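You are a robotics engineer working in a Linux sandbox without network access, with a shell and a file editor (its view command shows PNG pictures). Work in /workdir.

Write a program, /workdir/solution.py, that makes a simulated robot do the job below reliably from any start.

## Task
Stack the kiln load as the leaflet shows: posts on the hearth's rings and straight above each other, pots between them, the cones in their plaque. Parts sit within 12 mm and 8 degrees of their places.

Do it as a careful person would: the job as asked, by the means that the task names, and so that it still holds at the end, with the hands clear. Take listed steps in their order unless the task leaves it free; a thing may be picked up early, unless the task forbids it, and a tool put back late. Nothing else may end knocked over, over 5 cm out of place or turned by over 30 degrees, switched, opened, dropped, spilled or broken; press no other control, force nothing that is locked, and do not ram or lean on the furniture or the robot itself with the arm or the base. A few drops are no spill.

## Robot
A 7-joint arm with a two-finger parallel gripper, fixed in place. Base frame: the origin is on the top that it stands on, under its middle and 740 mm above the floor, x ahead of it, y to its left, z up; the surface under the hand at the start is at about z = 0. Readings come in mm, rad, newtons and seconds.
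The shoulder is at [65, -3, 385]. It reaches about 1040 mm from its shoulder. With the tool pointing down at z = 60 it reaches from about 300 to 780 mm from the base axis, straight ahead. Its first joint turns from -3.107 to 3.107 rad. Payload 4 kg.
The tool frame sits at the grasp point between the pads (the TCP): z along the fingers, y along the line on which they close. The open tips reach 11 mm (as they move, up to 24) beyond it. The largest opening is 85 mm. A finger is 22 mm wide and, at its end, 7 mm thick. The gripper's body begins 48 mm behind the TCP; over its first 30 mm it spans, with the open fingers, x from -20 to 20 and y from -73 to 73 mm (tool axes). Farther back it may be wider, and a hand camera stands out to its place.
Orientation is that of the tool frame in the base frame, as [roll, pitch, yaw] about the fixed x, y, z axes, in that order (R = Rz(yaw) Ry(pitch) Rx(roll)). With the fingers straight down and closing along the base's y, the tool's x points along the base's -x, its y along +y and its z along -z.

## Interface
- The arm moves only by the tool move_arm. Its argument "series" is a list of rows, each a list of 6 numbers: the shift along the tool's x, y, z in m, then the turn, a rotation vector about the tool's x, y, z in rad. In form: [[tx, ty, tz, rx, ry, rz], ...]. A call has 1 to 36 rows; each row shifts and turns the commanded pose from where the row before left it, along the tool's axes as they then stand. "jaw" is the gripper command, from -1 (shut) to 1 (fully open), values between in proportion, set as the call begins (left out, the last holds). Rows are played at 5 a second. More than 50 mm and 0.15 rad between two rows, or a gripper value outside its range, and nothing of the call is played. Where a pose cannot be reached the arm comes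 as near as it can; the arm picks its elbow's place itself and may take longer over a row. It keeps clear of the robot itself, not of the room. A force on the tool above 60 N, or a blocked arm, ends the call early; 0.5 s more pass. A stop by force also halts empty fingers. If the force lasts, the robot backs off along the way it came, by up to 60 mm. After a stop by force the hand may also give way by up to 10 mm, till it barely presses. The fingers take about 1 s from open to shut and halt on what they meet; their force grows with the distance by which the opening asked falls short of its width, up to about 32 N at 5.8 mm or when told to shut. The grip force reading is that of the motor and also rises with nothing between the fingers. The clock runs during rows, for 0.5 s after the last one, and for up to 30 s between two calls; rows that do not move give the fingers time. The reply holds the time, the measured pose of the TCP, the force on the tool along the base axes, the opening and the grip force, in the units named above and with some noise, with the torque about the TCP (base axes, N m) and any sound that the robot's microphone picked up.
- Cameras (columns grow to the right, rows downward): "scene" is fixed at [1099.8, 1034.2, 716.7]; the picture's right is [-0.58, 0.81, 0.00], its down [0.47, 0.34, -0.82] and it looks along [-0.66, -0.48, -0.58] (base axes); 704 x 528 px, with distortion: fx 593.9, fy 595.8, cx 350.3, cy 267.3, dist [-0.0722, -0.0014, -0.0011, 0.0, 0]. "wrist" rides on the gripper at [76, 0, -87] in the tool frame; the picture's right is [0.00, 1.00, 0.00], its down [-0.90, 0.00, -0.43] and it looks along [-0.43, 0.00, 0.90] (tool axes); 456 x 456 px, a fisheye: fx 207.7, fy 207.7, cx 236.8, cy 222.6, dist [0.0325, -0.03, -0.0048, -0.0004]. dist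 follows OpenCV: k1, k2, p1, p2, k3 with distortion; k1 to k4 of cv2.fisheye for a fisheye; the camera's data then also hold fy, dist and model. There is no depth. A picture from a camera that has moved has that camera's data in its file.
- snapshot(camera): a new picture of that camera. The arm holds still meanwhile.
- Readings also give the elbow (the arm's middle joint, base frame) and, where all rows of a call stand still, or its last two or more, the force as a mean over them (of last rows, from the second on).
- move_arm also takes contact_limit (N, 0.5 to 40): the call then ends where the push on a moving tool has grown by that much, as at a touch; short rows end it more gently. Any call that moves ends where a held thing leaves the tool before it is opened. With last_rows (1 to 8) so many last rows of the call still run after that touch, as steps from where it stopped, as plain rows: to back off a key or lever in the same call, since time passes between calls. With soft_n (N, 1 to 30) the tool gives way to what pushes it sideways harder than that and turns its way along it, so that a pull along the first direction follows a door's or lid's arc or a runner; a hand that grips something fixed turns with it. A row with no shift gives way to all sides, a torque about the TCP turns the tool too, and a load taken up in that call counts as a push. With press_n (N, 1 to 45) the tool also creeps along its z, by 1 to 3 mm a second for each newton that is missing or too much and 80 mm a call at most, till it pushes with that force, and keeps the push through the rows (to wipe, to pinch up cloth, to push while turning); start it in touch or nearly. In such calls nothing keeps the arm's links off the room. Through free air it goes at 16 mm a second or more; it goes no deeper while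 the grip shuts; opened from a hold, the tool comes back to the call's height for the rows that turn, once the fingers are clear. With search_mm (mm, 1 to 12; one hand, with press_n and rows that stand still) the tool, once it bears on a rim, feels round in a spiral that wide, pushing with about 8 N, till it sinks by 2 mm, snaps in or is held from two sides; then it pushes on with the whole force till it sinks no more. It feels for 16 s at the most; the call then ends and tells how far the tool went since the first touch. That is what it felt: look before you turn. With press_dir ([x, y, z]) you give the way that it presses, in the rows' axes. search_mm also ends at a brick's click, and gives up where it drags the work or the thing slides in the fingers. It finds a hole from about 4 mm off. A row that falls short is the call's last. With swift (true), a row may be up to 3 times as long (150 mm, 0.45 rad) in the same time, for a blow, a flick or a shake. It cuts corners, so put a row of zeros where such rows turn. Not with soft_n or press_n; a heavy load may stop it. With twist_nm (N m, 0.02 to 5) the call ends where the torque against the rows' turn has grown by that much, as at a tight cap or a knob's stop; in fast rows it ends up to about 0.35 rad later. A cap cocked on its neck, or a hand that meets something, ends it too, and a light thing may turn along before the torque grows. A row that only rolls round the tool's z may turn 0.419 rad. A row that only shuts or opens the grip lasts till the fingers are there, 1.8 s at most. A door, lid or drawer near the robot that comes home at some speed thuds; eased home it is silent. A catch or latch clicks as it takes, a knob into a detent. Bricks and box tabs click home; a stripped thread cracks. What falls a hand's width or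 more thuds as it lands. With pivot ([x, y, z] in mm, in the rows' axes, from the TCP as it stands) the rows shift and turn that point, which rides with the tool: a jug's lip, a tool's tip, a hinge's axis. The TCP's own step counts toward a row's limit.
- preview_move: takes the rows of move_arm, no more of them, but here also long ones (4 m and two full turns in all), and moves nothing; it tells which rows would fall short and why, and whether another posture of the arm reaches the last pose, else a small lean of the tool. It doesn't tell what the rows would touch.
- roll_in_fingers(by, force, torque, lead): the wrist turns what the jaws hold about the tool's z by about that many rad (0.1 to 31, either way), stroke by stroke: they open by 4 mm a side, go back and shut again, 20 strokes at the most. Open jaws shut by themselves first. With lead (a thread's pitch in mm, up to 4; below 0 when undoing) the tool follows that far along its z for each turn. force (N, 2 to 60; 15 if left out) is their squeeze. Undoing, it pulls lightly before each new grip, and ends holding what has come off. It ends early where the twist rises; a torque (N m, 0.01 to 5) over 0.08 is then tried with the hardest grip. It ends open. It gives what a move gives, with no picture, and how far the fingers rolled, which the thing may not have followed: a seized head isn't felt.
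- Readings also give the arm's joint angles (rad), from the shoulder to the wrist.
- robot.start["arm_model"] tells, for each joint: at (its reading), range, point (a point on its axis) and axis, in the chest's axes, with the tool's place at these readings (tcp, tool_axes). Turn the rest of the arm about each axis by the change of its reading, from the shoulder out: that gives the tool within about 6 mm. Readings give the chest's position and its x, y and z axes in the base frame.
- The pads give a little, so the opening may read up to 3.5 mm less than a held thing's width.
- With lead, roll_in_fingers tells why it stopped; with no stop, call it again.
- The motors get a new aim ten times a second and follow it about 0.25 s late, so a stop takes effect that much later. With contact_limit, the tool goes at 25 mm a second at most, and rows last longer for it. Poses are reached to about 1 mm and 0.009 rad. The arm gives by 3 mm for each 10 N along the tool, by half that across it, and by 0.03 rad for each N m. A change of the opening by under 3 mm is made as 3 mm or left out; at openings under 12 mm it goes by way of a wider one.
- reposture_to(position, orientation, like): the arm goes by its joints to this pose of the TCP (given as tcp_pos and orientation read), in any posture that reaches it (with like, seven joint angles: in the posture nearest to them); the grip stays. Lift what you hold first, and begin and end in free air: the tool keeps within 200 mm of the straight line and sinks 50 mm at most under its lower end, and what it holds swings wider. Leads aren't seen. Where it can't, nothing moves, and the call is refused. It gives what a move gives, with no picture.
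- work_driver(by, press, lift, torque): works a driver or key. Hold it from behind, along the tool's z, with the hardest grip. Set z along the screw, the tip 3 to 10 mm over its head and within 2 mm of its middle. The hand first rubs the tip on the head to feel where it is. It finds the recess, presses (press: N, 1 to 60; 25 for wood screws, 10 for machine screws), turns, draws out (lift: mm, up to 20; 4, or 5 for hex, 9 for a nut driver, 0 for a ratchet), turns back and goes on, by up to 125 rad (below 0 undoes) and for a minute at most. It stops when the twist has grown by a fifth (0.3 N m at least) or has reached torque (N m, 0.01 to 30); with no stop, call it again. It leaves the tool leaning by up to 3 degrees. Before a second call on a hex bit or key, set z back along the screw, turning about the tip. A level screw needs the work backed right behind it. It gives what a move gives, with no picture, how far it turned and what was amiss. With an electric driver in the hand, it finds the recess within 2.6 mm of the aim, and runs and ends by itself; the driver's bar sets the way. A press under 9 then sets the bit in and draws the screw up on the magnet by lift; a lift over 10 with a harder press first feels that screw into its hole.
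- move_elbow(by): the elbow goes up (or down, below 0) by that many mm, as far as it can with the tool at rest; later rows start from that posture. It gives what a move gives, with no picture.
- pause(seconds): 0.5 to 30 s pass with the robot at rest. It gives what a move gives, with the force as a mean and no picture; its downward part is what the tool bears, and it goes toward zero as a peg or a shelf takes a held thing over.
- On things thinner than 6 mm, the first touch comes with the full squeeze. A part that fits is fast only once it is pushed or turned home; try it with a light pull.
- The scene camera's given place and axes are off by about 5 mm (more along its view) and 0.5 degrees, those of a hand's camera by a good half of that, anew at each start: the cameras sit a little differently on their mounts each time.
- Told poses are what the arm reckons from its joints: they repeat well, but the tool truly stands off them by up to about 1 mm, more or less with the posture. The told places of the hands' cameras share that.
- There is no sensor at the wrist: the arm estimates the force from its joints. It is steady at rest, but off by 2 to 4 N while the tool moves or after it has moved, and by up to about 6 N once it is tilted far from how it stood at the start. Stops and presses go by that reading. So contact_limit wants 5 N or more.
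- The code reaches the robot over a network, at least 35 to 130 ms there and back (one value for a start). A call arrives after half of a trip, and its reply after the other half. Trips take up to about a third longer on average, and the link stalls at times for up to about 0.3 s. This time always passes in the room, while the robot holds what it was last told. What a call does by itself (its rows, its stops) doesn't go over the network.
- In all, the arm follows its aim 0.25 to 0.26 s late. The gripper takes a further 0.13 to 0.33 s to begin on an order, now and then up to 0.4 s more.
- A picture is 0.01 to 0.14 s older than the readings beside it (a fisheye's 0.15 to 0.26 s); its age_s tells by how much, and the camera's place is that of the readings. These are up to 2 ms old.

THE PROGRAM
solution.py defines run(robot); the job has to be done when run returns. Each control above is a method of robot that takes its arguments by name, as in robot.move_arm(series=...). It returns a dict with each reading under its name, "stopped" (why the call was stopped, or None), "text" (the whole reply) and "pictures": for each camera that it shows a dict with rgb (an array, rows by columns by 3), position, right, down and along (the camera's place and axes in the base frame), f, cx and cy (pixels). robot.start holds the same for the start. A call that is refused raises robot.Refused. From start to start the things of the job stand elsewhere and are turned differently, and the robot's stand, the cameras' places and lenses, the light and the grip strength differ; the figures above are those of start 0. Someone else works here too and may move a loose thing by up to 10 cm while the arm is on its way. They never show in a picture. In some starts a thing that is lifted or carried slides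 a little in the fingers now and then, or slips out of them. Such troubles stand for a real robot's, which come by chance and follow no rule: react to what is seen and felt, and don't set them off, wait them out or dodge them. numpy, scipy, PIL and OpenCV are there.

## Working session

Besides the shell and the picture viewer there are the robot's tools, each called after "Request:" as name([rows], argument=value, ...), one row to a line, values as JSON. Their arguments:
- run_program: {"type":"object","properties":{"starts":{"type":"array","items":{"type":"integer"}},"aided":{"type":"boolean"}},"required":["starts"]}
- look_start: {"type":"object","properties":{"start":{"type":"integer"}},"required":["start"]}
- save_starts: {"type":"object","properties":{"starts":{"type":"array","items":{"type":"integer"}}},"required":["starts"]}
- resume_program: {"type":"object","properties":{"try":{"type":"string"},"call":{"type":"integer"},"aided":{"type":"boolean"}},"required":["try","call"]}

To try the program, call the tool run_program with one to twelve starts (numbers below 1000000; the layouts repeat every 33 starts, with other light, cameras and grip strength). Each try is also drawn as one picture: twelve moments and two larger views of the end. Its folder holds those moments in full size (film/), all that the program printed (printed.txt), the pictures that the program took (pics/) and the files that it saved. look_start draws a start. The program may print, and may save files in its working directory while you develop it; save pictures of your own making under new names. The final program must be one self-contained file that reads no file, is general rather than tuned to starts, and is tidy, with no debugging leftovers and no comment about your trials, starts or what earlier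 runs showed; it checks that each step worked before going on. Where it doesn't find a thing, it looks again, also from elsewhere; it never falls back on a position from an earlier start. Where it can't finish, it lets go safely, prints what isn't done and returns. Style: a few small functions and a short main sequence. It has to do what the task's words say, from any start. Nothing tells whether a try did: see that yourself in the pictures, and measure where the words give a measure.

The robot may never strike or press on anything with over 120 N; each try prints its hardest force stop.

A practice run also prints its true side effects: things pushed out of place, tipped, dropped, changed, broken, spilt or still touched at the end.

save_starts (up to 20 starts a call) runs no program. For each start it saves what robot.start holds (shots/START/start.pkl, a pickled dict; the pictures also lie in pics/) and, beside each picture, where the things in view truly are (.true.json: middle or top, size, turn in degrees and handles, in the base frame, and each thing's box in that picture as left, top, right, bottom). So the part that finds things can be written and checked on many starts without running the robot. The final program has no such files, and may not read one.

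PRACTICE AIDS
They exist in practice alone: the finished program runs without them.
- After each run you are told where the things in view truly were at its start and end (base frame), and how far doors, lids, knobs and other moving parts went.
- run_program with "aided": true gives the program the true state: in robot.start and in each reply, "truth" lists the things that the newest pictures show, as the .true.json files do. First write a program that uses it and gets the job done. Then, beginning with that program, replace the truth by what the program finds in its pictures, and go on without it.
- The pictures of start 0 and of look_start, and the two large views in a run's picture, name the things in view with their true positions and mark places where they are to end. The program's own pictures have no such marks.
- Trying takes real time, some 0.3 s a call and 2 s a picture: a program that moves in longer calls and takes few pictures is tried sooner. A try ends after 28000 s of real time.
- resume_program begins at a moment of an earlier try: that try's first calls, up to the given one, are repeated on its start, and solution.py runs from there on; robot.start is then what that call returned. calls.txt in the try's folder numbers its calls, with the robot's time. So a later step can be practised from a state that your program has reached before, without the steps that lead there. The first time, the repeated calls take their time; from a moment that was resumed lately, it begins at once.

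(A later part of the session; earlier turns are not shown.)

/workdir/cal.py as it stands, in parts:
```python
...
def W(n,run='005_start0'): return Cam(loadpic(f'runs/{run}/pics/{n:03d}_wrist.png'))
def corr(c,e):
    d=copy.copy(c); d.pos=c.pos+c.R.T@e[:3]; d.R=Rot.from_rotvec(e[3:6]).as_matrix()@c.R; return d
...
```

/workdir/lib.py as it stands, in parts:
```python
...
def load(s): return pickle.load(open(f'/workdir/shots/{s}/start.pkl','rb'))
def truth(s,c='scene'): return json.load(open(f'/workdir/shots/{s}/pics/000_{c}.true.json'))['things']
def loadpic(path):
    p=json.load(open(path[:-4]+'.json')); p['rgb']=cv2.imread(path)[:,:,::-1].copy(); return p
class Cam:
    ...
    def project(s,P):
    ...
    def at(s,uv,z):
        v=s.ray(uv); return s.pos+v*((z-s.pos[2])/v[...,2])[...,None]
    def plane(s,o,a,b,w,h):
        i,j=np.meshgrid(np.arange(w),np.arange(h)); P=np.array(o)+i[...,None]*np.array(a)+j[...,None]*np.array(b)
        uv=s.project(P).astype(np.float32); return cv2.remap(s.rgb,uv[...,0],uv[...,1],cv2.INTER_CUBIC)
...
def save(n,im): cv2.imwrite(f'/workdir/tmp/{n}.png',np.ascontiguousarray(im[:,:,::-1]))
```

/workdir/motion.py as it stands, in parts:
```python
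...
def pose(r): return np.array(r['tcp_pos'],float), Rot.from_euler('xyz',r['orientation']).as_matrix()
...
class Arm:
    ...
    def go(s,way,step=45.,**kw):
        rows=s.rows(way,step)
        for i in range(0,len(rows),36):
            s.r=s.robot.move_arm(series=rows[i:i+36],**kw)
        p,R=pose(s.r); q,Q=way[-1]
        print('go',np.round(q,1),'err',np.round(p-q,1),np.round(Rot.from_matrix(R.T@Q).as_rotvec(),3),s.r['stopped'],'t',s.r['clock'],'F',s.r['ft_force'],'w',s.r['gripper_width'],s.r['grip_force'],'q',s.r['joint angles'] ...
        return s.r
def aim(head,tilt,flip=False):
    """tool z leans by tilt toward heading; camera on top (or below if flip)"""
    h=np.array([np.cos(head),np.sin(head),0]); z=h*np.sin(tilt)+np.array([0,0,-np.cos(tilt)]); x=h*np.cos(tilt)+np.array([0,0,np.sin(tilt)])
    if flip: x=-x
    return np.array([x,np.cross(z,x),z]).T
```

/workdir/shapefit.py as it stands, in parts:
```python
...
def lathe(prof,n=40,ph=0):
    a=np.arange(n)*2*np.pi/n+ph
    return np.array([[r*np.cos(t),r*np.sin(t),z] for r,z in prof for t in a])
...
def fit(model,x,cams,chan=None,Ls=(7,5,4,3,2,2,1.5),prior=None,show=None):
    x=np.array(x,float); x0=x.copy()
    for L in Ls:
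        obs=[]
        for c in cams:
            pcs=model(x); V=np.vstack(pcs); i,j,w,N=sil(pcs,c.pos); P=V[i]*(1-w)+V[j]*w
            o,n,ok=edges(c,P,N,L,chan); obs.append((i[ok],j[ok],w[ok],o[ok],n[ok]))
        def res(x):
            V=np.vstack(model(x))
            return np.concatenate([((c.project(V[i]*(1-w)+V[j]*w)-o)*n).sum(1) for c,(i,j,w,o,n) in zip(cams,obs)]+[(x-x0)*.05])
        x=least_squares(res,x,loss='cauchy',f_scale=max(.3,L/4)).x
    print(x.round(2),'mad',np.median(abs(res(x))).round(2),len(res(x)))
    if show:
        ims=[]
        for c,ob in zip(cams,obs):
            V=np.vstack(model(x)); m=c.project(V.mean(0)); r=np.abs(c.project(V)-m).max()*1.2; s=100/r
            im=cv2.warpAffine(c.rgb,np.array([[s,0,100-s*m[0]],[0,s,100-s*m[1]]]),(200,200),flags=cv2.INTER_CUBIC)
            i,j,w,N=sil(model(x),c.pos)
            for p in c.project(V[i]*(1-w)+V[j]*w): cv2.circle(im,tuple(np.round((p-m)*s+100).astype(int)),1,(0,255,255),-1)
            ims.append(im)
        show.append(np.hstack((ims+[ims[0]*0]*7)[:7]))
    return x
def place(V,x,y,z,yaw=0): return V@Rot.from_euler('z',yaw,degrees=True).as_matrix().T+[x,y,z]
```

```bash
cd /workdir; python3 - <<'E'
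import re
s=open('shapefit.py').read()
s=s.replace("""    x=np.array(x,float); x0=x.copy()
""","""    m=len(x); x=np.r_[np.array(x,float),np.zeros(2*len(cams))]; x0=x.copy(); base=model; model=lambda x: base(x[:m]); cams=[copy.copy(c) for c in cams]; cc=[c.c.copy() for c in cams]
    def setc(x):
        for k,c in enumerate(cams): c.c=cc[k]+x[m+2*k:m+2*k+2]
""").replace("""            V=np.vstack(model(x))
            return""","""            V=np.vstack(model(x)); setc(x)
            return""").replace("[(x-x0)*.05]","[(x-x0)[:m]*.05,x[m:]*.4]").replace("print(x.round(2)","print(x[:m].round(1)").replace("    return x\ndef place","    return x[:m]\ndef place").replace("    if show:","    if show is not None:")
open('shapefit.py','w').write(s)
E
cat > tmp/shapes.py <<'E'
from shapefit import *
np.set_printoptions(suppress=True,linewidth=200)
e=np.load('tmp/e1.npy')
def cams(ns): return [corr(W(n),e) for n in ns]
show=[]
zs=[0,6,14,24,35,46]
print('cup');fit(lambda x:[place(lathe(list(zip(x[2:],zs))),x[0],x[1],12)],[663,489,14,18,21,23,24,24],cams([20,22,24,27,17,6]),chan=[-1,0,1],show=show)
zs=[0,4,10,18,28]
print('dish');fit(lambda x:[place(lathe(list(zip(x[2:],zs))),x[0],x[1],12)],[210,486,15,19,23,25,25],cams([35,43,45,50,52,54,47]),chan=[1,-1,0],show=show)
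zs=[0,6,14,22,30,38,46,54,62]
def vase(x):
    p=list(zip(x[2:],zs)); return [place(lathe(q),x[0],x[1],12) for q in (p[:7],p[6:8],p[7:])]
print('vase');fit(vase,[610,591,13,18,21,22,20,16,12,11,12],cams([20,22,24,27,17]),chan=[-1,1,0],show=show)
def cone(x): return [place(lathe([(x[3],0),(x[3],x[4]),(x[5],x[6])],3),x[0],x[1],12,x[2])]
print('purple');fit(cone,[120,540,90,12,10,4,55],cams([40,43,45,47,50,52,58]),chan=[0,-1,1],show=show)
print('yellow');fit(cone,[65,540,90,12,10,4,55],cams([38,40,45,47,50,52,58]),chan=[0,1,-1],show=show)
def box(x): return [place(np.array([[a*x[3]/2,b*x[4]/2,c*x[5]] for a in(-1,1) for b in (-1,1) for c in (0,1)]),x[0],x[1],12,x[2])]
print('plaque');fit(box,[295,565,80,105,32,16],cams([30,33,35,40,50,54,45]),chan=[0,0,1],Ls=(14,10,7,5,3,2,2),show=show)
print('hearth');fit(lambda x:[place(lathe([(x[3],x[4])],6),x[0],x[1],0,x[2])],[450,400,0,104,48],cams([3,6,9,12,15,17,22]),chan=[0,1,1],show=show)
save('a',np.vstack(show))
E
python3 tmp/shapes.py
```

```text
cup
[662.2 488.7  15.   18.8  22.2  23.8  24.2  23.7] mad 0.14 332Traceback (most recent call last):
  File "/workdir/tmp/shapes.py", line 7, in <module>
    print('cup');fit(lambda x:[place(lathe(list(zip(x[2:],zs))),x[0],x[1],12)],[663,489,14,18,21,23,24,24],cams([20,22,24,27,17,6]),chan=[-1,0,1],show=show)
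                 ~~~^^^^^^^^^^^^^^^^^^^^^^^^^^^^^^^^^^^^^^^^^^^^^^^^^^^^^^^^^^^^^^^^^^^^^^^^^^^^^^^^^^^^^^^^^^^^^^^^^^^^^^^^^^^^^^^^^^^^^^^^^^^^^^^^^^^^^^^^
  File "/workdir/shapefit.py", line 54, in fit
    i,j,w,N=sil(model(x),c.pos)
                ~~~~~^^^
  File "/workdir/shapefit.py", line 36, in <lambda>
    m=len(x); x=np.r_[np.array(x,float),np.zeros(2*len(cams))]; x0=x.copy(); base=model; model=lambda x: base(x[:m]); cams=[copy.copy(c) for c in cams]; cc=[c.c.copy() for c in cams]
                                                                                                              ~^^^^
TypeError: only integer scalar arrays can be converted to a scalar index
```

View /workdir/tmp/a.png

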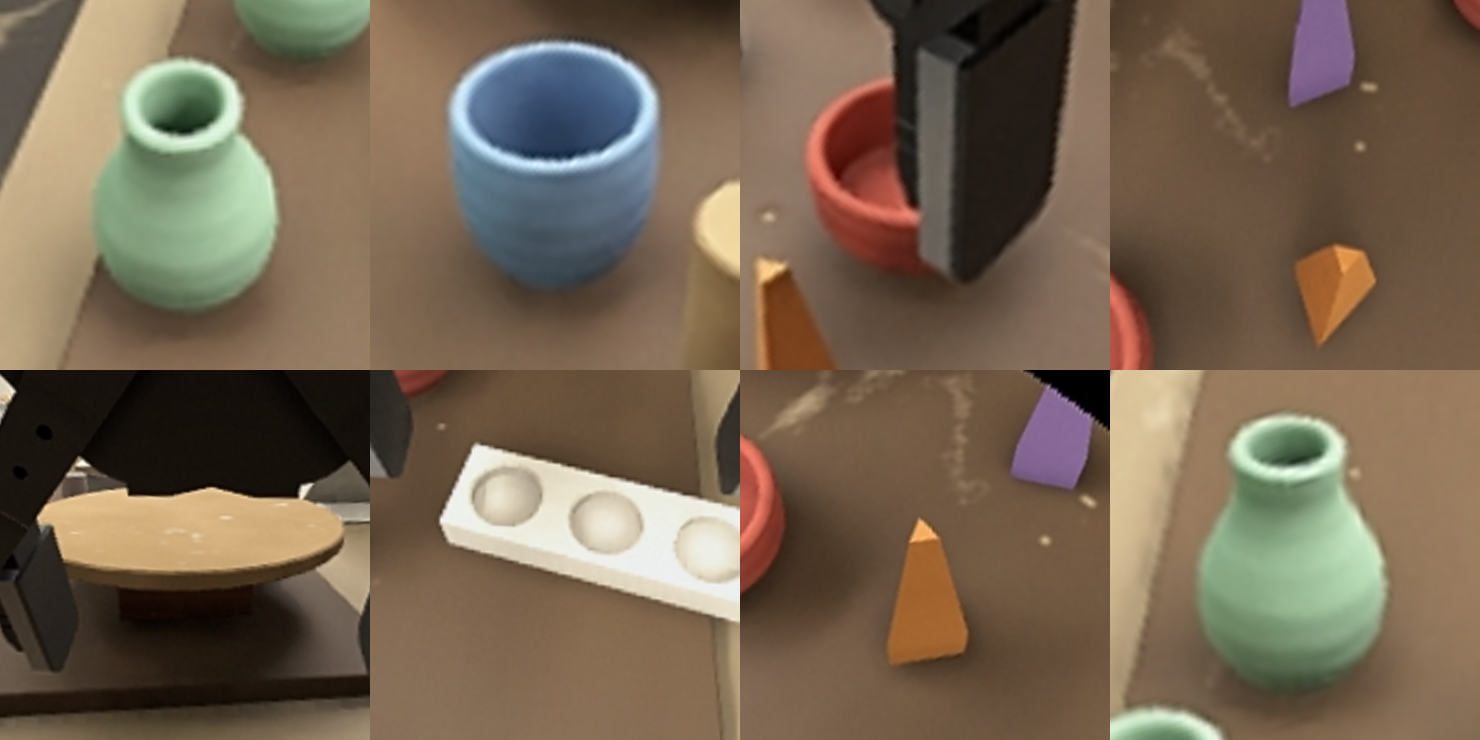

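```bash
cd /workdir; sed -i 's/m=c.project(V.mean(0)); r=np.abs(c.project(V)-m)/mm=c.project(V.mean(0)); r=np.abs(c.project(V)-mm)/; s/100-s\*m\[0\]/100-s*mm[0]/; s/100-s\*m\[1\]/100-s*mm[1]/; s/np.round((p-m)\*s/np.round((p-mm)*s/' shapefit.py; python3 tmp/shapes.py
```

```text
cup
[662.2 488.7  15.   18.8  22.2  23.8  24.2  23.7] mad 0.14 332
dish
[209.6 486.3  15.   19.   23.1  24.5  24.7] mad 0.16 425
vase
[608.7 590.4  13.8  18.4  22.2  22.9  22.   18.6  14.   12.8  13. ] mad 0.14 448
purple
[119.4 539.5  89.9  11.7  16.6   2.9  60.8] mad 0.12 438
yellow
[ 64.1 539.5  90.4  11.7  15.9   3.1  60.1] mad 0.15 437
plaque
[306.4 572.3  77.2 118.8  40.5  -0.3] mad 0.22 344
hearth
[449.9 400.    0.  104.4  46.4] mad 0.11 351
```

View /workdir/tmp/a.png

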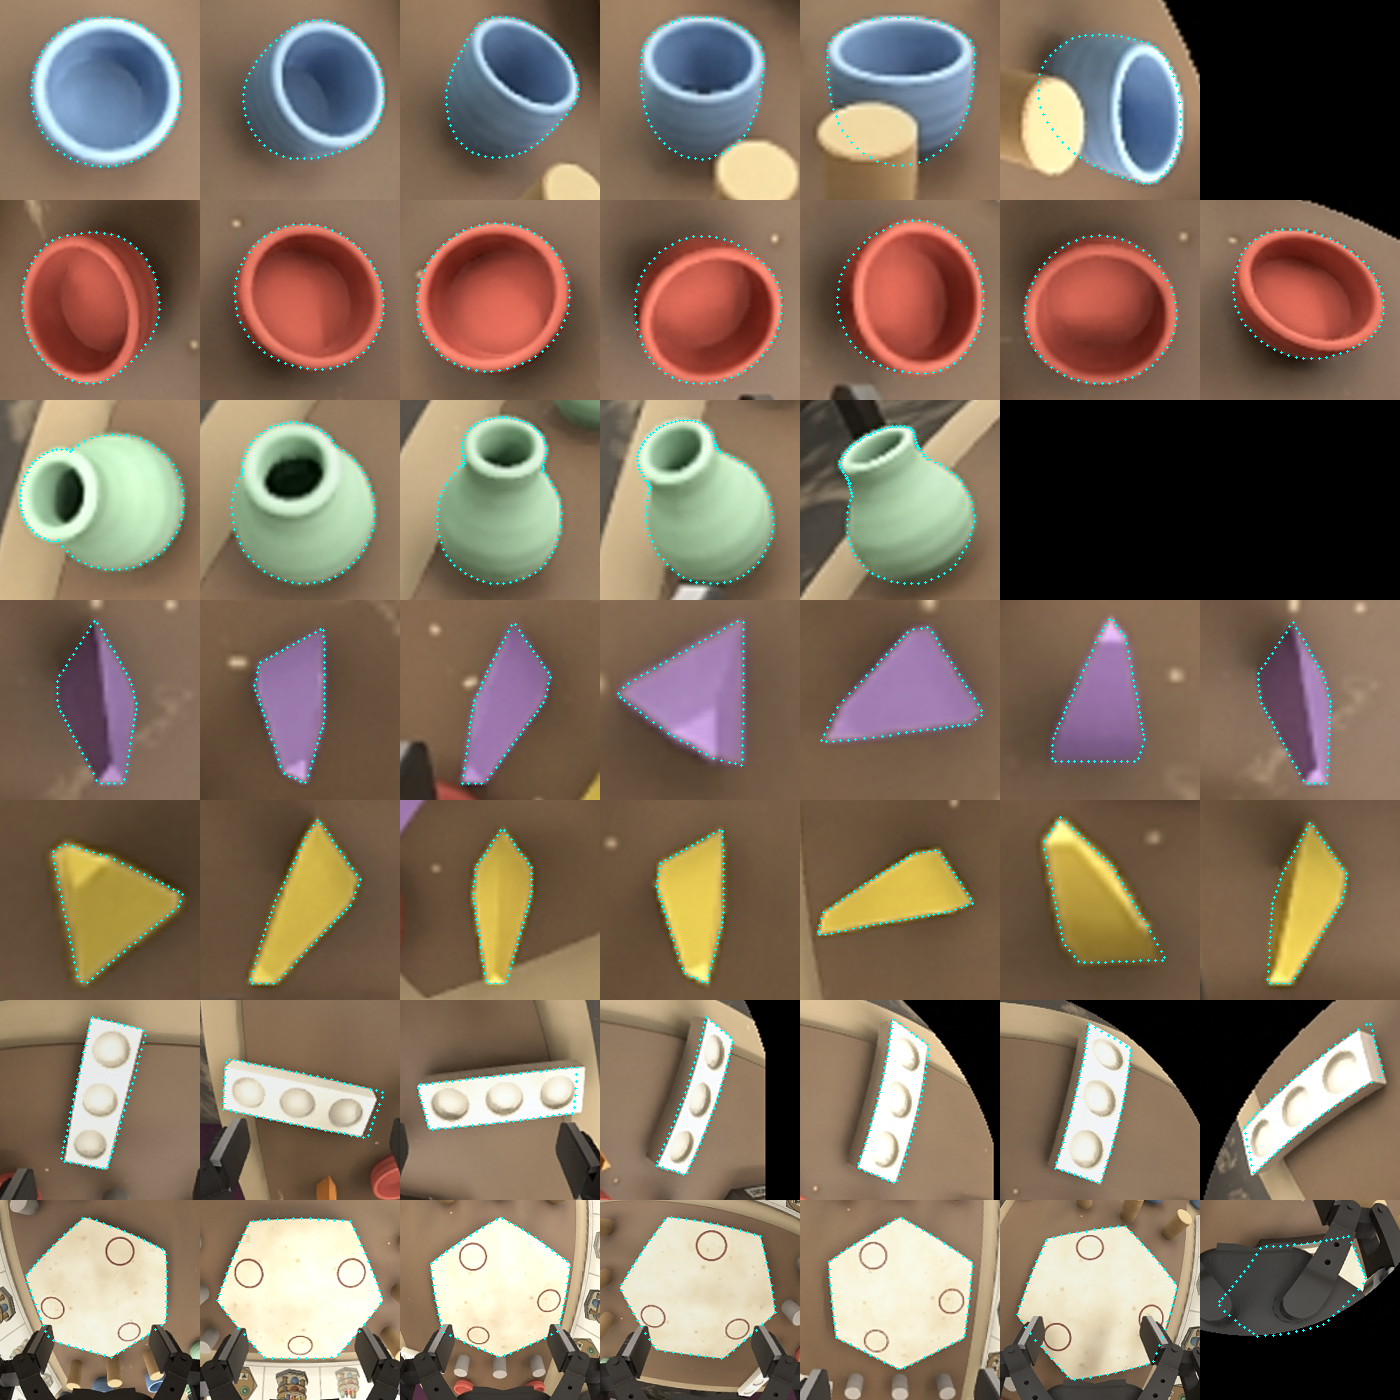

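```bash
cd /workdir; cat > tmp/shapes2.py <<'E'
from shapefit import *
np.set_printoptions(suppress=True,linewidth=200)
e=np.load('tmp/e1.npy')
def cams(ns): return [corr(W(n),e) for n in ns]
show=[]
def top(x): return [place(np.array([[a*x[3]/2,b*x[4]/2,x[5]] for a in(-1,1) for b in (-1,1)]),x[0],x[1],0,x[2])]
x=fit(top,[304,568,78,106,34,28],cams([30,33,35,40,50,54,45]),chan=[0,0,1],Ls=(10,7,5,3,2,2),show=show)
ims=[]
for c in cams([30,33,35]):
    a=np.radians(x[2]); u=np.array([np.cos(a),np.sin(a),0]); v=np.array([-np.sin(a),np.cos(a),0]); s=.1
    im=c.plane(np.array([x[0],x[1],x[5]])-u*70+v*24,u*s,-v*s,1400,480).copy()
    for k in range(-60,61,5): cv2.line(im,(700+k*10,235-10*(k%10==0)),(700+k*10,245),(255,0,0),1)
    ims.append(im[40:440]); print(c.pos.round(), ((c.pos-[x[0],x[1],x[5]])@np.array([u,v,[0,0,1]]).T).round())
save('a',np.vstack(show+ims))
E
python3 tmp/shapes2.py
```

```text
[319.2 569.1  76.5 108.9  41.7  27.2] mad 0.14 168
[298. 625. 188.] [ 50.  34. 161.]
[365. 562. 160.] [  4. -46. 132.]
[219. 584. 158.] [ -9. 100. 131.]
```

View /workdir/tmp/a.png

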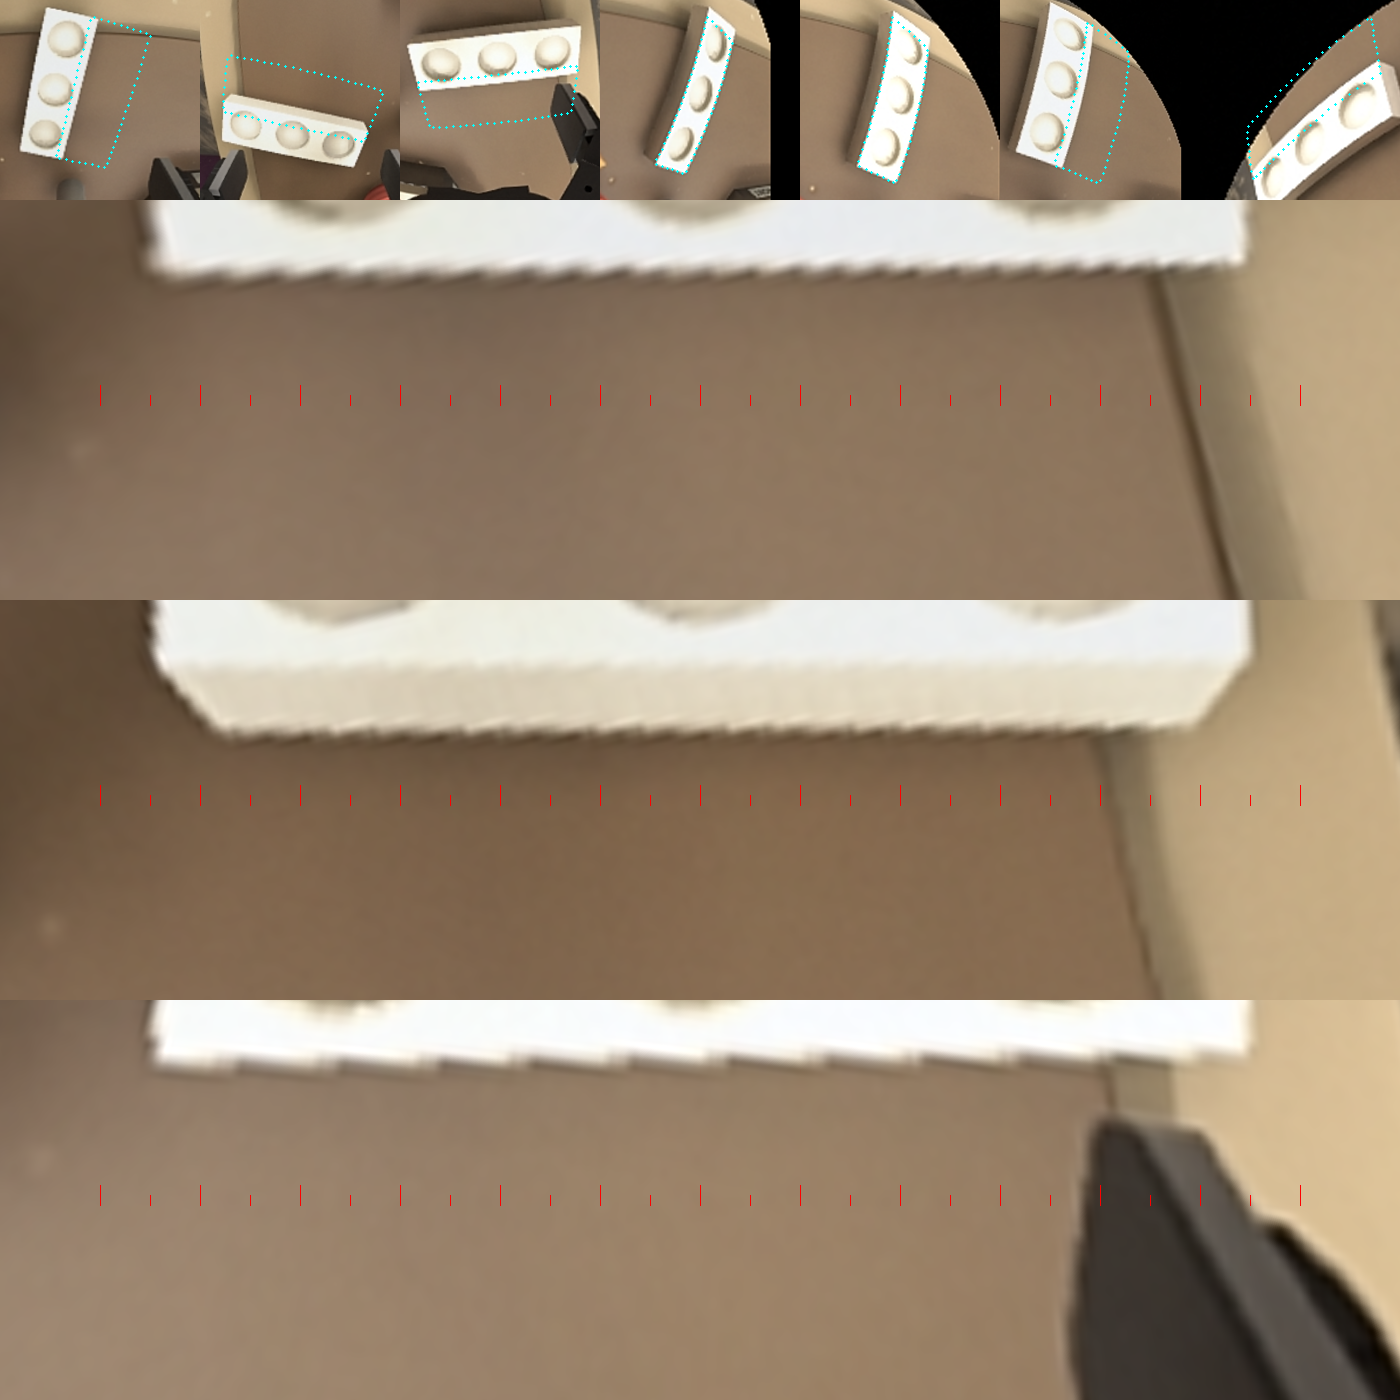

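```bash
cd /workdir; sed -i 's/\[304,568,78,106,34,28\]/[290,576,76.5,109,34,27]/; s/Ls=(10,7,5,3,2,2)/Ls=(5,3,2,2)/; s/ims.append(im\[40:440\])/ims.append(im[50:430])/' tmp/shapes2.py; sed -i "s/^save('a',np.vstack(show+ims))/save('a',cv2.resize(np.vstack(show+ims),None,fx=.7,fy=.7,interpolation=cv2.INTER_AREA))/" tmp/shapes2.py; python3 tmp/shapes2.py
```

```text
[289.3 575.9  76.9 108.2  34.3  29. ] mad 0.12 401
[298. 625. 188.] [ 50.   3. 159.]
[365. 562. 160.] [  4. -77. 131.]
[219. 584. 158.] [ -8.  70. 129.]
```

View /workdir/tmp/a.png

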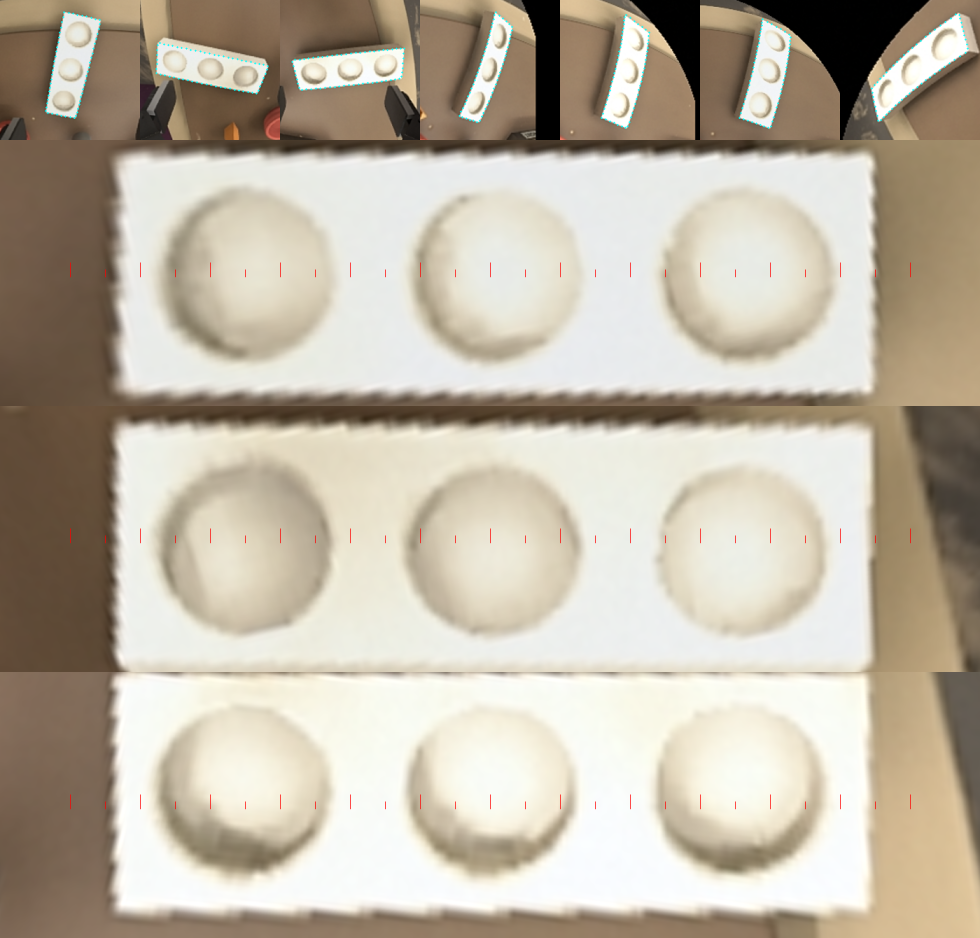

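```bash
cd /workdir; python3 - <<'E'
from cal import *
import glob
e=np.load('tmp/e1.npy')
fs=sorted(glob.glob('runs/004_start0/pics/*_wrist.png'))
cams=[corr(Cam(loadpic(f)),e) for f in fs]
# refine the leaflet plane by photo-consistency
from scipy.optimize import minimize
def frame(x):
    R=Rot.from_euler('xz',x[:2],degrees=True).as_matrix()
    n=R@[0,.82,.572]; return np.array([485,165,125.])+n*x[2],R@[-1,0,0],R@[0,-.572,.82]
def cell(x,i,u,v,s=0.2,w=560,h=480):
    c,r,up=frame(x); return cams[i].plane(c+r*(u-w/2*s)+up*(v+h/2*s),r*s,-up*s,w,h)
def cost(x):
    t=0
    for i,j,u,v in [(13,14,100,-100),(12,13,0,-100),(11,12,-100,-100),(8,9,0,-10),(4,5,0,60),(5,6,100,50),(9,13,-0,-60)]:
        a,b=[cv2.GaussianBlur(cell(x,k,u,v,1,100,70)[...,2].astype(float),(0,0),1.5) for k in (i,j)]
        t-=np.corrcoef(a.ravel(),b.ravel())[0,1]
    return t
best=min((minimize(cost,[0,0,d],method='Powell',options=dict(xtol=.01)) for d in(-8,0,8)),key=lambda s:s.fun); x=best.x; print(x,best.fun,frame(x))
a=np.vstack([np.hstack([cell(x,9,-55,-10),cell(x,8,45,-10),cell(x,6,150,80)]),np.hstack([cell(x,5,45,80),cell(x,13,45,-100),cell(x,14,150,-100)])])
save('a',a)
E
```

```text
[-5.45040594 -0.07296659 20.61047906] -5.8926321227777985 (array([485.02285177, 182.94395335, 135.1306046 ]), array([-9.99999189e-01,  1.27350693e-03,  6.77626358e-21]), array([-6.25962894e-04, -4.91526488e-01,  8.70623524e-01]))
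```

View /workdir/tmp/a.png

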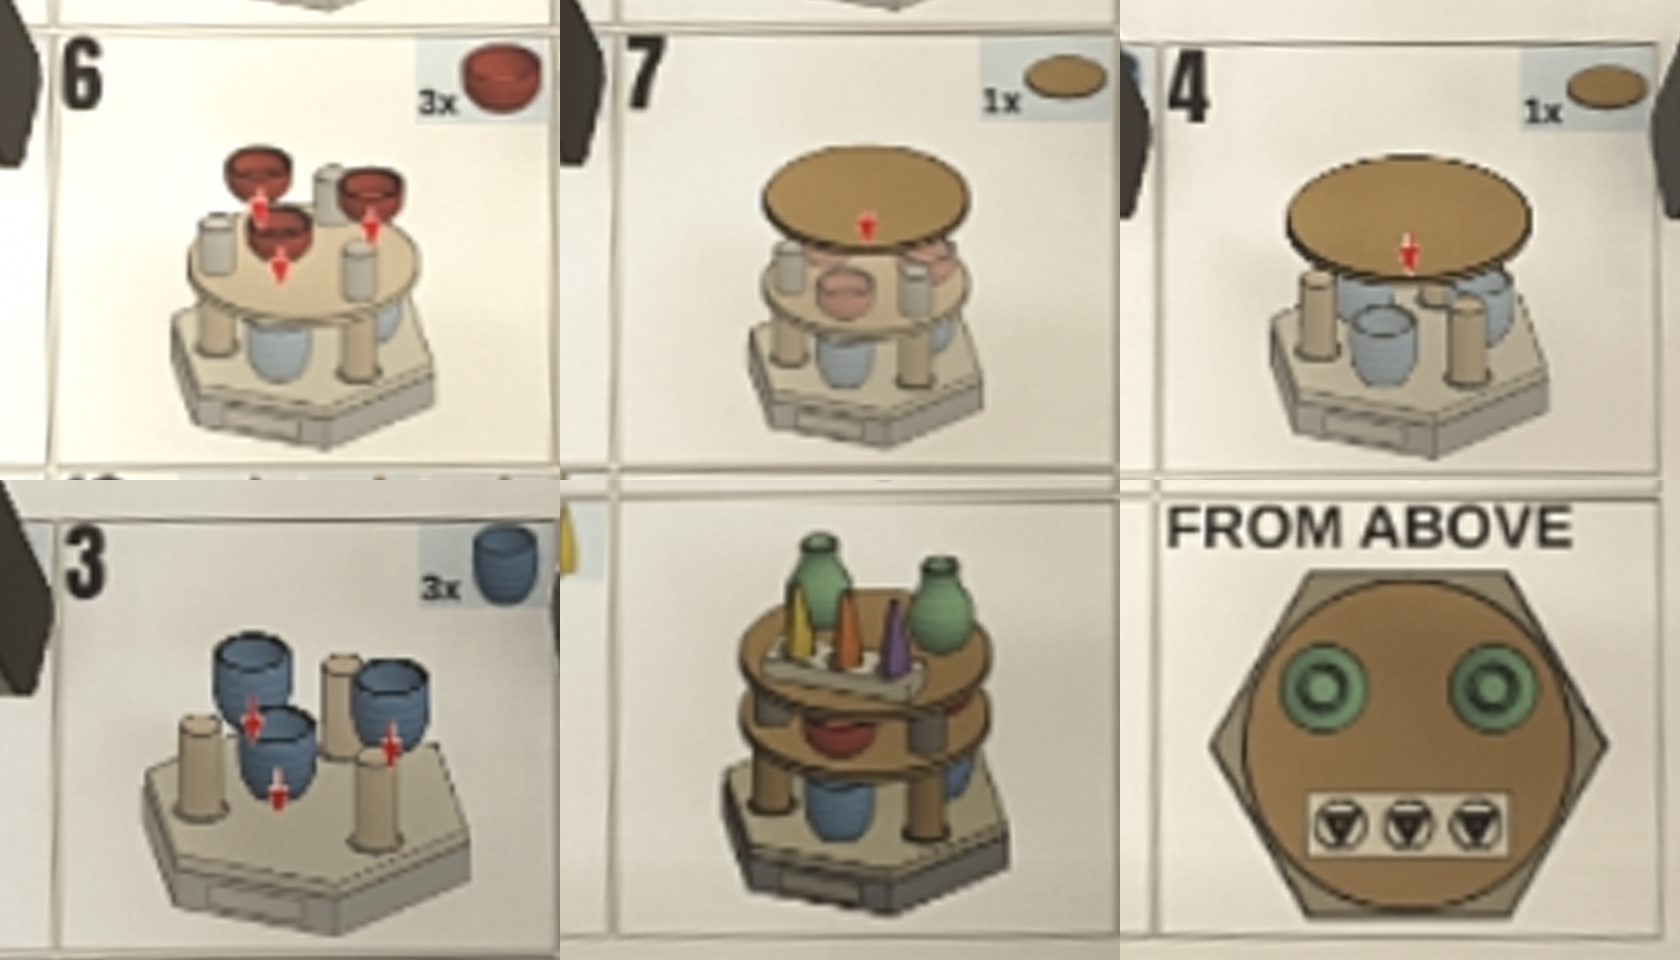

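```bash
cd /workdir; cat > tmp/leaf.py <<'E'
from lib import *
from scipy.optimize import least_squares
c=Cam(load(15)['pictures']['scene'])
H0=cv2.getPerspectiveTransform(np.float32([[237,24],[498,39],[474,199],[247,185]]),np.float32([[0,0],[840,0],[840,594],[0,594]]))
T=cv2.warpPerspective(c.rgb,H0,(840,594),flags=cv2.INTER_CUBIC)
sift=cv2.SIFT_create(); kT,dT=sift.detectAndCompute(cv2.cvtColor(T,cv2.COLOR_RGB2GRAY),None)
ims=[]
for s in list(range(0,1))+list(range(2,33))+[34]:
    d=load(s); c=Cam(d['pictures']['scene']); sh=[np.array(t['centre']) for t in truth(s) if 'shelf' in t['name']]
    u=(sh[1]-sh[0])/700; o=(sh[0]+sh[1])/2; o[2]=0; b=np.cross([0,0,1],u)   # u: leaflet right, b: toward the back
    up=b*.5+np.array([0,0,.866]); O=o+b*130-u*300+up*380
    I=c.plane(O,u*.5,-up*.5,1200,900)
    k,de=sift.detectAndCompute(cv2.cvtColor(I,cv2.COLOR_RGB2GRAY),None)
    m=[a for a,b2 in cv2.BFMatcher().knnMatch(dT,de,k=2) if a.distance<.8*b2.distance]
    A=np.float32([kT[a.queryIdx].pt for a in m]);B=np.float32([k[a.trainIdx].pt for a in m])
    H,inl=cv2.findHomography(B,A,cv2.RANSAC,5)
    J=cv2.warpPerspective(I,H,(840,594),flags=cv2.INTER_CUBIC)[410:580,460:800]
    J=cv2.resize(J,None,fx=.8,fy=.8,interpolation=cv2.INTER_AREA); cv2.putText(J,str(s),(110,16),0,.6,(255,0,0),2); ims.append(J)
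    P=cv2.perspectiveTransform(np.float32([[[0,594],[840,594]]]),np.linalg.inv(H))[0]
    P=c.at(c.project(O+P[:,:1]*u*.5-P[:,1:]*up*.5),0)-o
    print(s,(P@np.array([u,b]).T).round().ravel(),end='; ')
while len(ims)%5: ims.append(ims[0]*0)
save('a',np.vstack([np.hstack(ims[i:i+5]) for i in range(0,len(ims),5)]))
E
python3 tmp/leaf.py
```

```text
0 [-249.  134.  181.  139.]; 2 [-215.  182.  207.  138.]; 3 [-222.  188.  198.  124.]; 4 [-238.  118.  181.  169.]; 5 [-246.  150.  174.  194.]; 6 [-228.  129.  187.  207.]; 7 [-249.  166.  173.  183.]; 8 [-234.  177.  191.  140.]; 9 [-204.  191.  218.  163.]; 10 [-155.  128.  268.  133.]; 11 [-208.  222.  214.  169.]; 12 [-200.  167.  227.  142.]; 13 [-239.  119.  171.  233.]; 14 [-266.  145.  161.  188.]; 15 [-212.  144.  217.  134.]; 16 [-261.  122.  163.  144.]; 17 [-218.  176.  208.  162.]; 18 [-180.  157.  239.  182.]; 19 [-331.  204.   89.  134.]; 20 [-269.  171.  155.  191.]; 21 [-216.  135.  197.  232.]; 22 [-165.  216.  258.  148.]; 23 [-161.  149.  261.  157.]; 24 [-303.  152.  122.  161.]; 25 [-197.  193.  228.  153.]; 26 [-252.  169.  169.  166.]; 27 [-160.  158.  263.  223.]; 28 [-144.  129.  275.  193.]; 29 [-227.  133.  194.  167.]; 30 [-277.  147.  147.  115.]; 31 [-218.  221.  200.  147.]; 32 [-257.  207.  152.  110.]; 34 [-180.  116.  235.  183.]; 
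```

View /workdir/tmp/a.png

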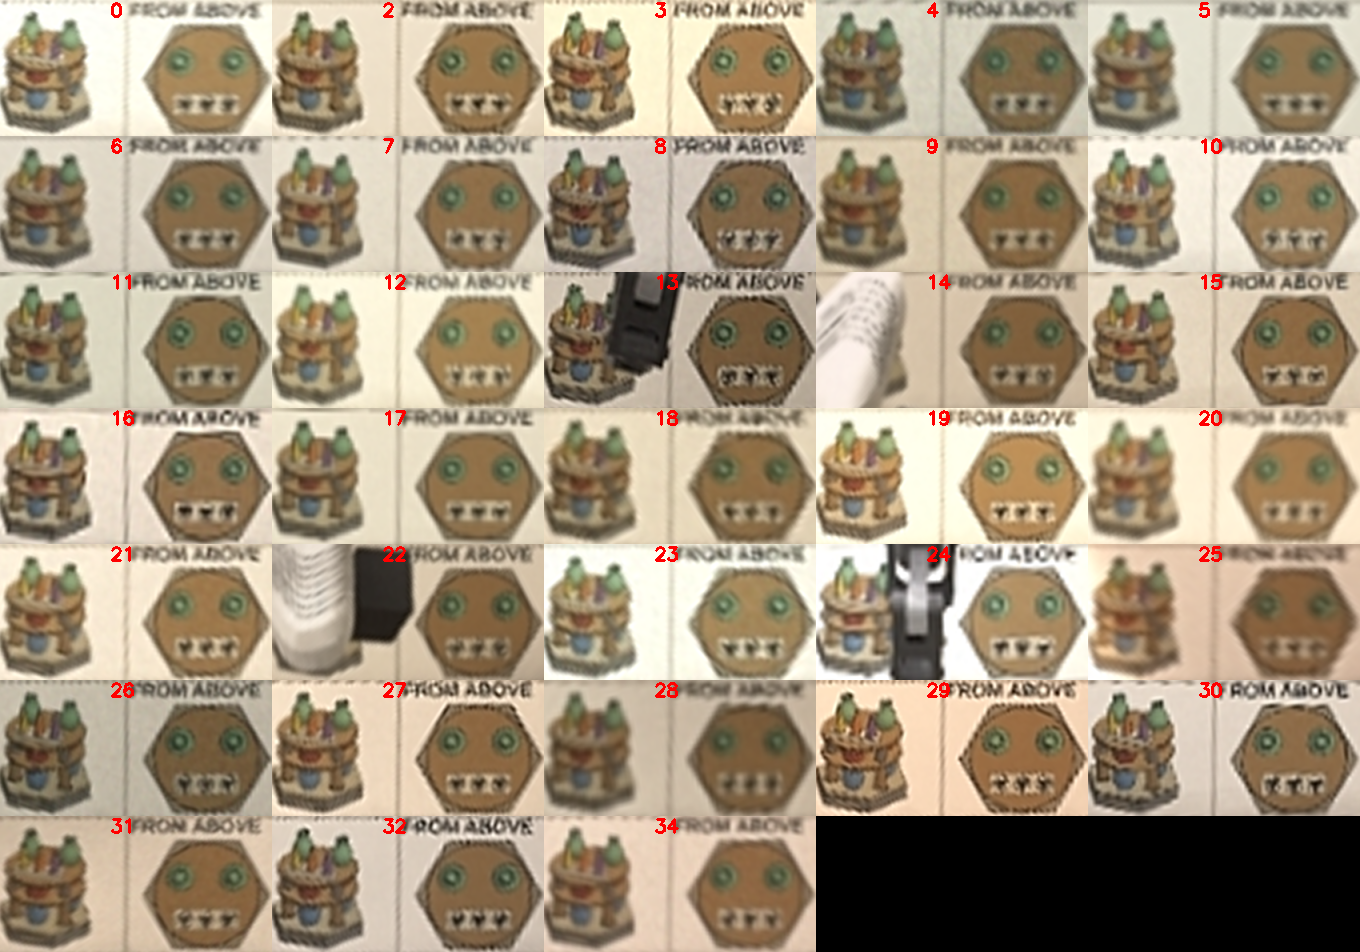

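```bash
cd /workdir
cat > tmp/kin.py <<'E'
import re,numpy as np
from lib import *
from motion import *
from scipy.spatial.transform import Rotation as Rot
st=load(0); m=st['arm_model']; P=np.array(m['point'])+st['chest position']; A=np.array(m['axis']); A/=np.linalg.norm(A,axis=1,keepdims=True); q0=np.array(m['at'])
def fk(q):
    R=np.eye(3); t=np.zeros(3); ps=[];ax=[]
    for p,a,d in zip(P,A,q-q0):
        ps.append(R@p+t); ax.append(R@a); Q=Rot.from_rotvec(a*d).as_matrix(); t=t+R@(p-Q@p); R=R@Q
    return R@(np.array(m['tcp'])+st['chest position'])+t,R@np.array(m['tool_axes']).T,np.array(ps),np.array(ax)
def step(q,p,R,W):
    for _ in range(3):
        t,Q,ps,ax=fk(q); J=np.vstack([np.cross(ax,t-ps).T/1000,ax.T*.3]); e=np.r_[(p-t)/1000,Rot.from_matrix(R@Q.T).as_rotvec()*.3]
        q=q+W*(J.T@np.linalg.solve((J*W)@J.T+1e-5*np.eye(6),e))
    return q
if __name__=='__main__':
    qs=[np.array(json.loads(re.search(r'q (\[.*?\])',l).group(1))) for l in open('runs/005_start0/printed.txt') if l.startswith('go')]
    np.set_printoptions(precision=2,suppress=True,linewidth=200)
    for a,b in zip(qs,qs[1:]):
        p,R,_,_=fk(a); p2,R2,ps,_=fk(b); w=Rot.from_matrix(R.T@R2).as_rotvec(); q=a
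        for s in np.linspace(0,1,30): q=step(q,p+(p2-p)*s,R@Rot.from_rotvec(w*s).as_matrix(),np.ones(7))
        print(b,q-b,ps[3].round())
    print(fk(np.zeros(7))[2].round(1),fk(np.zeros(7))[3],fk(np.zeros(7))[:2])
E
python3 tmp/kin.py
```

```text
[ 0.81  0.89  0.02  1.42 -0.02  0.84  2.18] [-0.  0. -0. -0.  0. -0. -0.] [290. 232. 650.]
[ 1.    0.9   0.37  1.44 -0.38  0.87  1.05] [ 0.    0.    0.01  0.   -0.01  0.    0.01] [245. 276. 644.]
[ 1.19  0.98  0.73  1.45 -0.73  0.99 -0.27] [ 0.    0.    0.01  0.   -0.    0.    0.  ] [199. 325. 614.]
[ 1.3   1.1   1.02  1.44 -0.98  1.16 -1.52] [-0.   -0.   -0.01 -0.    0.01 -0.01 -0.  ] [168. 362. 570.]
[ 1.22  0.84  0.81  1.37 -0.63  1.18 -0.34] [ 0.    0.    0.01  0.   -0.01  0.    0.01] [177. 296. 661.]
[ 1.24  0.85  0.32  2.   -0.87 -0.13  0.15] [ 0.01  0.    0.02  0.    0.06  0.01 -0.07] [169. 299. 660.]
[ 1.1   1.11  0.69  1.16 -0.67  0.75 -0.05] [ 0.02  0.01  0.04  0.   -0.05  0.02  0.03] [238. 335. 568.]
[ 1.18  1.07  0.5   1.41 -0.74  0.2   0.17] [ 0.    0.    0.    0.   -0.01  0.    0.  ] [207. 341. 582.]
[ 1.54  1.24  0.78  1.51 -0.92  0.08 -0.15] [ 0.    0.    0.    0.   -0.02  0.    0.02] [ 78. 399. 519.]
[ 1.84  1.65  1.4   1.52 -0.99  0.46 -0.76] [-0.   -0.01 -0.01 -0.    0.03 -0.01 -0.02] [-42. 407. 345.]
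[ 1.28  1.02  0.26  1.25 -0.28  0.91  0.59] [ 0.07  0.02  0.15  0.   -0.16  0.03  0.1 ] [167. 343. 604.]
[ 1.45  1.12  0.58  1.24 -0.66  0.96 -0.76] [ 0.01  0.    0.02  0.   -0.02  0.01  0.01] [111. 378. 563.]
[ 1.16  1.08 -0.04  1.21  0.05  0.86  1.58] [-0.01  0.   -0.01 -0.    0.02  0.   -0.01] [214. 337. 584.]
[ 1.35  0.91 -0.07  1.5   0.09  0.72  1.51] [ 0. -0.  0.  0. -0. -0.  0.] [138. 323. 643.]
[ 1.64  0.92  0.28  1.52 -0.33  0.75  0.35] [ 0.01  0.    0.01  0.   -0.01  0.    0.01] [ 42. 334. 640.]
[ 1.85  0.99  0.67  1.54 -0.74  0.89 -0.91] [-0. -0. -0. -0.  0. -0. -0.] [-31. 342. 612.]
[ 1.9   0.96  0.72  1.68 -0.82  0.84 -1.33] [ 0.03  0.02  0.05  0.   -0.05  0.03  0.03] [-46. 330. 623.]
[ 1.9   0.96  0.57  1.54 -0.63  0.84 -1.08] [ 0.03  0.01  0.06  0.   -0.06  0.02  0.04] [-44. 331. 623.]
[ 1.45  0.83  0.13  1.71 -0.16  0.61  0.35] [ 0.    0.    0.01  0.   -0.01  0.    0.01] [105. 308. 668.]
[ 1.19  0.78 -0.29  2.35 -0.18 -0.49  0.41] [ 0.01 -0.    0.01  0.    0.01  0.   -0.02] [176. 272. 684.]
[ 1.3   0.87  0.07  1.7  -0.12  0.57  0.41] [ 0.01  0.    0.02  0.   -0.03  0.    0.02] [152. 310. 655.]
[ 1.35  0.75  0.1   1.45 -0.07  0.95  0.34] [ 0.01  0.    0.02  0.   -0.01  0.    0.01] [129. 279. 692.]
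[ 1.56  0.93  0.1   1.41 -0.11  0.81  0.15] [-0.   -0.   -0.01 -0.    0.01 -0.   -0.01] [ 70. 336. 638.]
[ 1.55  1.    0.1   1.24 -0.11  0.91  0.14] [ 0.    0.    0.01  0.   -0.01  0.    0.  ] [ 72. 354. 613.]
[ 1.74  0.73 -0.17  1.96  0.27  0.47  0.86] [-0.02  0.   -0.03 -0.    0.04  0.   -0.04] [ 18. 277. 699.]
[ 1.9   0.92 -0.17  1.87  0.67  0.7   0.35] [ 0.18 -0.01  0.26  0.01 -0.3  -0.09  0.27] [-42. 318. 641.]
[ 1.45  0.54 -0.5   1.98  0.4   0.7   0.78] [-0.01  0.   -0.02 -0.    0.01  0.   -0.01] [ 92. 213. 747.]
[ 0.66  1.25 -0.55  2.    0.16 -1.53  0.52] [ 0. -0.  0.  0. -0. -0. -0.] [379. 240. 519.]
[[  60.1    0.1  256.5]
 [  60.1   -5.3  384.8]
 [  60.   -11.7  595.2]
 [  60.1   -5.3  805.6]
 [  60.1    1.1 1014. ]
 [  60.1    1.3 1119.9]
 [  60.1    1.4 1287.4]] [[ 0.  0.  1.]
 [ 0.  1.  0.]
 [-0.  0. -1.]
 [ 0.  1.  0.]
 [-0.  0. -1.]
 [ 0.  1.  0.]
 [-0.  0. -1.]] (array([  60.14,    1.43, 1429.44]), array([[-1., -0.,  0.],
       [ 0., -1., -0.],
       [ 0., -0.,  1.]]))
```

```bash
cd /workdir; cat motion.py > solution.py; cat >> solution.py <<'E'
def run(robot):
    a=Arm(robot); d=np.radians
    def rep(p,R,like=None):
        kw={} if like is None else dict(like=like)
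        try: a.r=robot.reposture_to(position=[float(x) for x in p],orientation=[float(x) for x in Rot.from_matrix(R).as_euler('xyz')],**kw)
        except robot.Refused as e: print('refused',e); return
        q,Q=pose(a.r); print('rep',p,(q-p).round(1),Rot.from_matrix(Q.T@R).as_rotvec().round(3),a.r['clock'],a.r['joint angles'],a.r['text'].split('\n')[-1][:200])
    def still(n=2,**kw): a.r=robot.move_arm(series=[[0]*6]*n,**kw); print('still',a.r['tcp_pos'],a.r['orientation'],a.r['clock'],a.r['gripper_width'],a.r['grip_force'])
    P=np.array([620,560,420.]); v=np.array([1100,1034,717])-P; v/=np.linalg.norm(v); h=np.arctan2(v[1],v[0])
    up=np.array([0,0,1.])-v*v[2]; up/=np.linalg.norm(up)
    R1=np.array([v,np.cross(-up,v),-up]).T; P=np.array([640,580,400.])
    rep(P,R1,[.8,.6,0,1.3,0,.6,0]); still(); robot.snapshot(camera='scene')
    still(6,jaw=-.55); robot.snapshot(camera='scene'); robot.snapshot(camera='wrist')
    R2=R1@Rot.from_euler('z',90,degrees=True).as_matrix()
    rep(P,R2,[.8,.6,0,1.3,0,.6,-1.5]); still(); robot.snapshot(camera='scene')
    R3=R1@Rot.from_euler('z',170,degrees=True).as_matrix()
    rep(P,R3,[.8,.6,0,1.3,0,.6,-3]); still(); robot.snapshot(camera='scene')
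    still(6,jaw=1)
    rep([450,400,250],aim(d(90),0),[.8,.6,0,1.3,0,1,.8])
    a.go([([450,400,150],aim(d(90),0))]); robot.snapshot(camera='wrist'); still(1); robot.snapshot(camera='wrist'); still(1); robot.snapshot(camera='wrist'); still(5); robot.snapshot(camera='wrist')
    for t in [(450,400,150)]*2+[(450.5,400,150),(451,400,150),(451,401,150),(451,401,145),(451,401,140),(451,401,120),(451,401,120),(451,401,120),(451,401,115)]:
        a.go([(t,aim(d(90),0))])
    for i in range(4):
        a.r=robot.move_arm(series=[[0,0,.001,0,0,0]]*5); print(a.r['tcp_pos'],a.r['orientation'])
    for i in range(4):
        a.r=robot.move_arm(series=[[0.0003,0,0,0,0,0]]); print(a.r['tcp_pos'],a.r['orientation'])
    rep([450,400,250],aim(d(90),0),[.8,.6,0,1.3,0,1,.8])
    rep([100,450,250],aim(d(0),0),[1.5,.6,0,1.5,0,1,-1.5])
    rep([780,560,200],aim(d(38),d(60)),[.66,1.2,0,.5,0,.3,0])
    rep([100,450,250],aim(d(-100),0),[1.5,.6,0,1.5,0,1,3])
    rep([450,400,250],aim(d(-100),0),[.8,.6,0,1.3,0,1,-2.5])
    for j in (0,-.5,-.7,-.8,-1,-.5): still(6,jaw=j)
E
```

```text
(no output)
```

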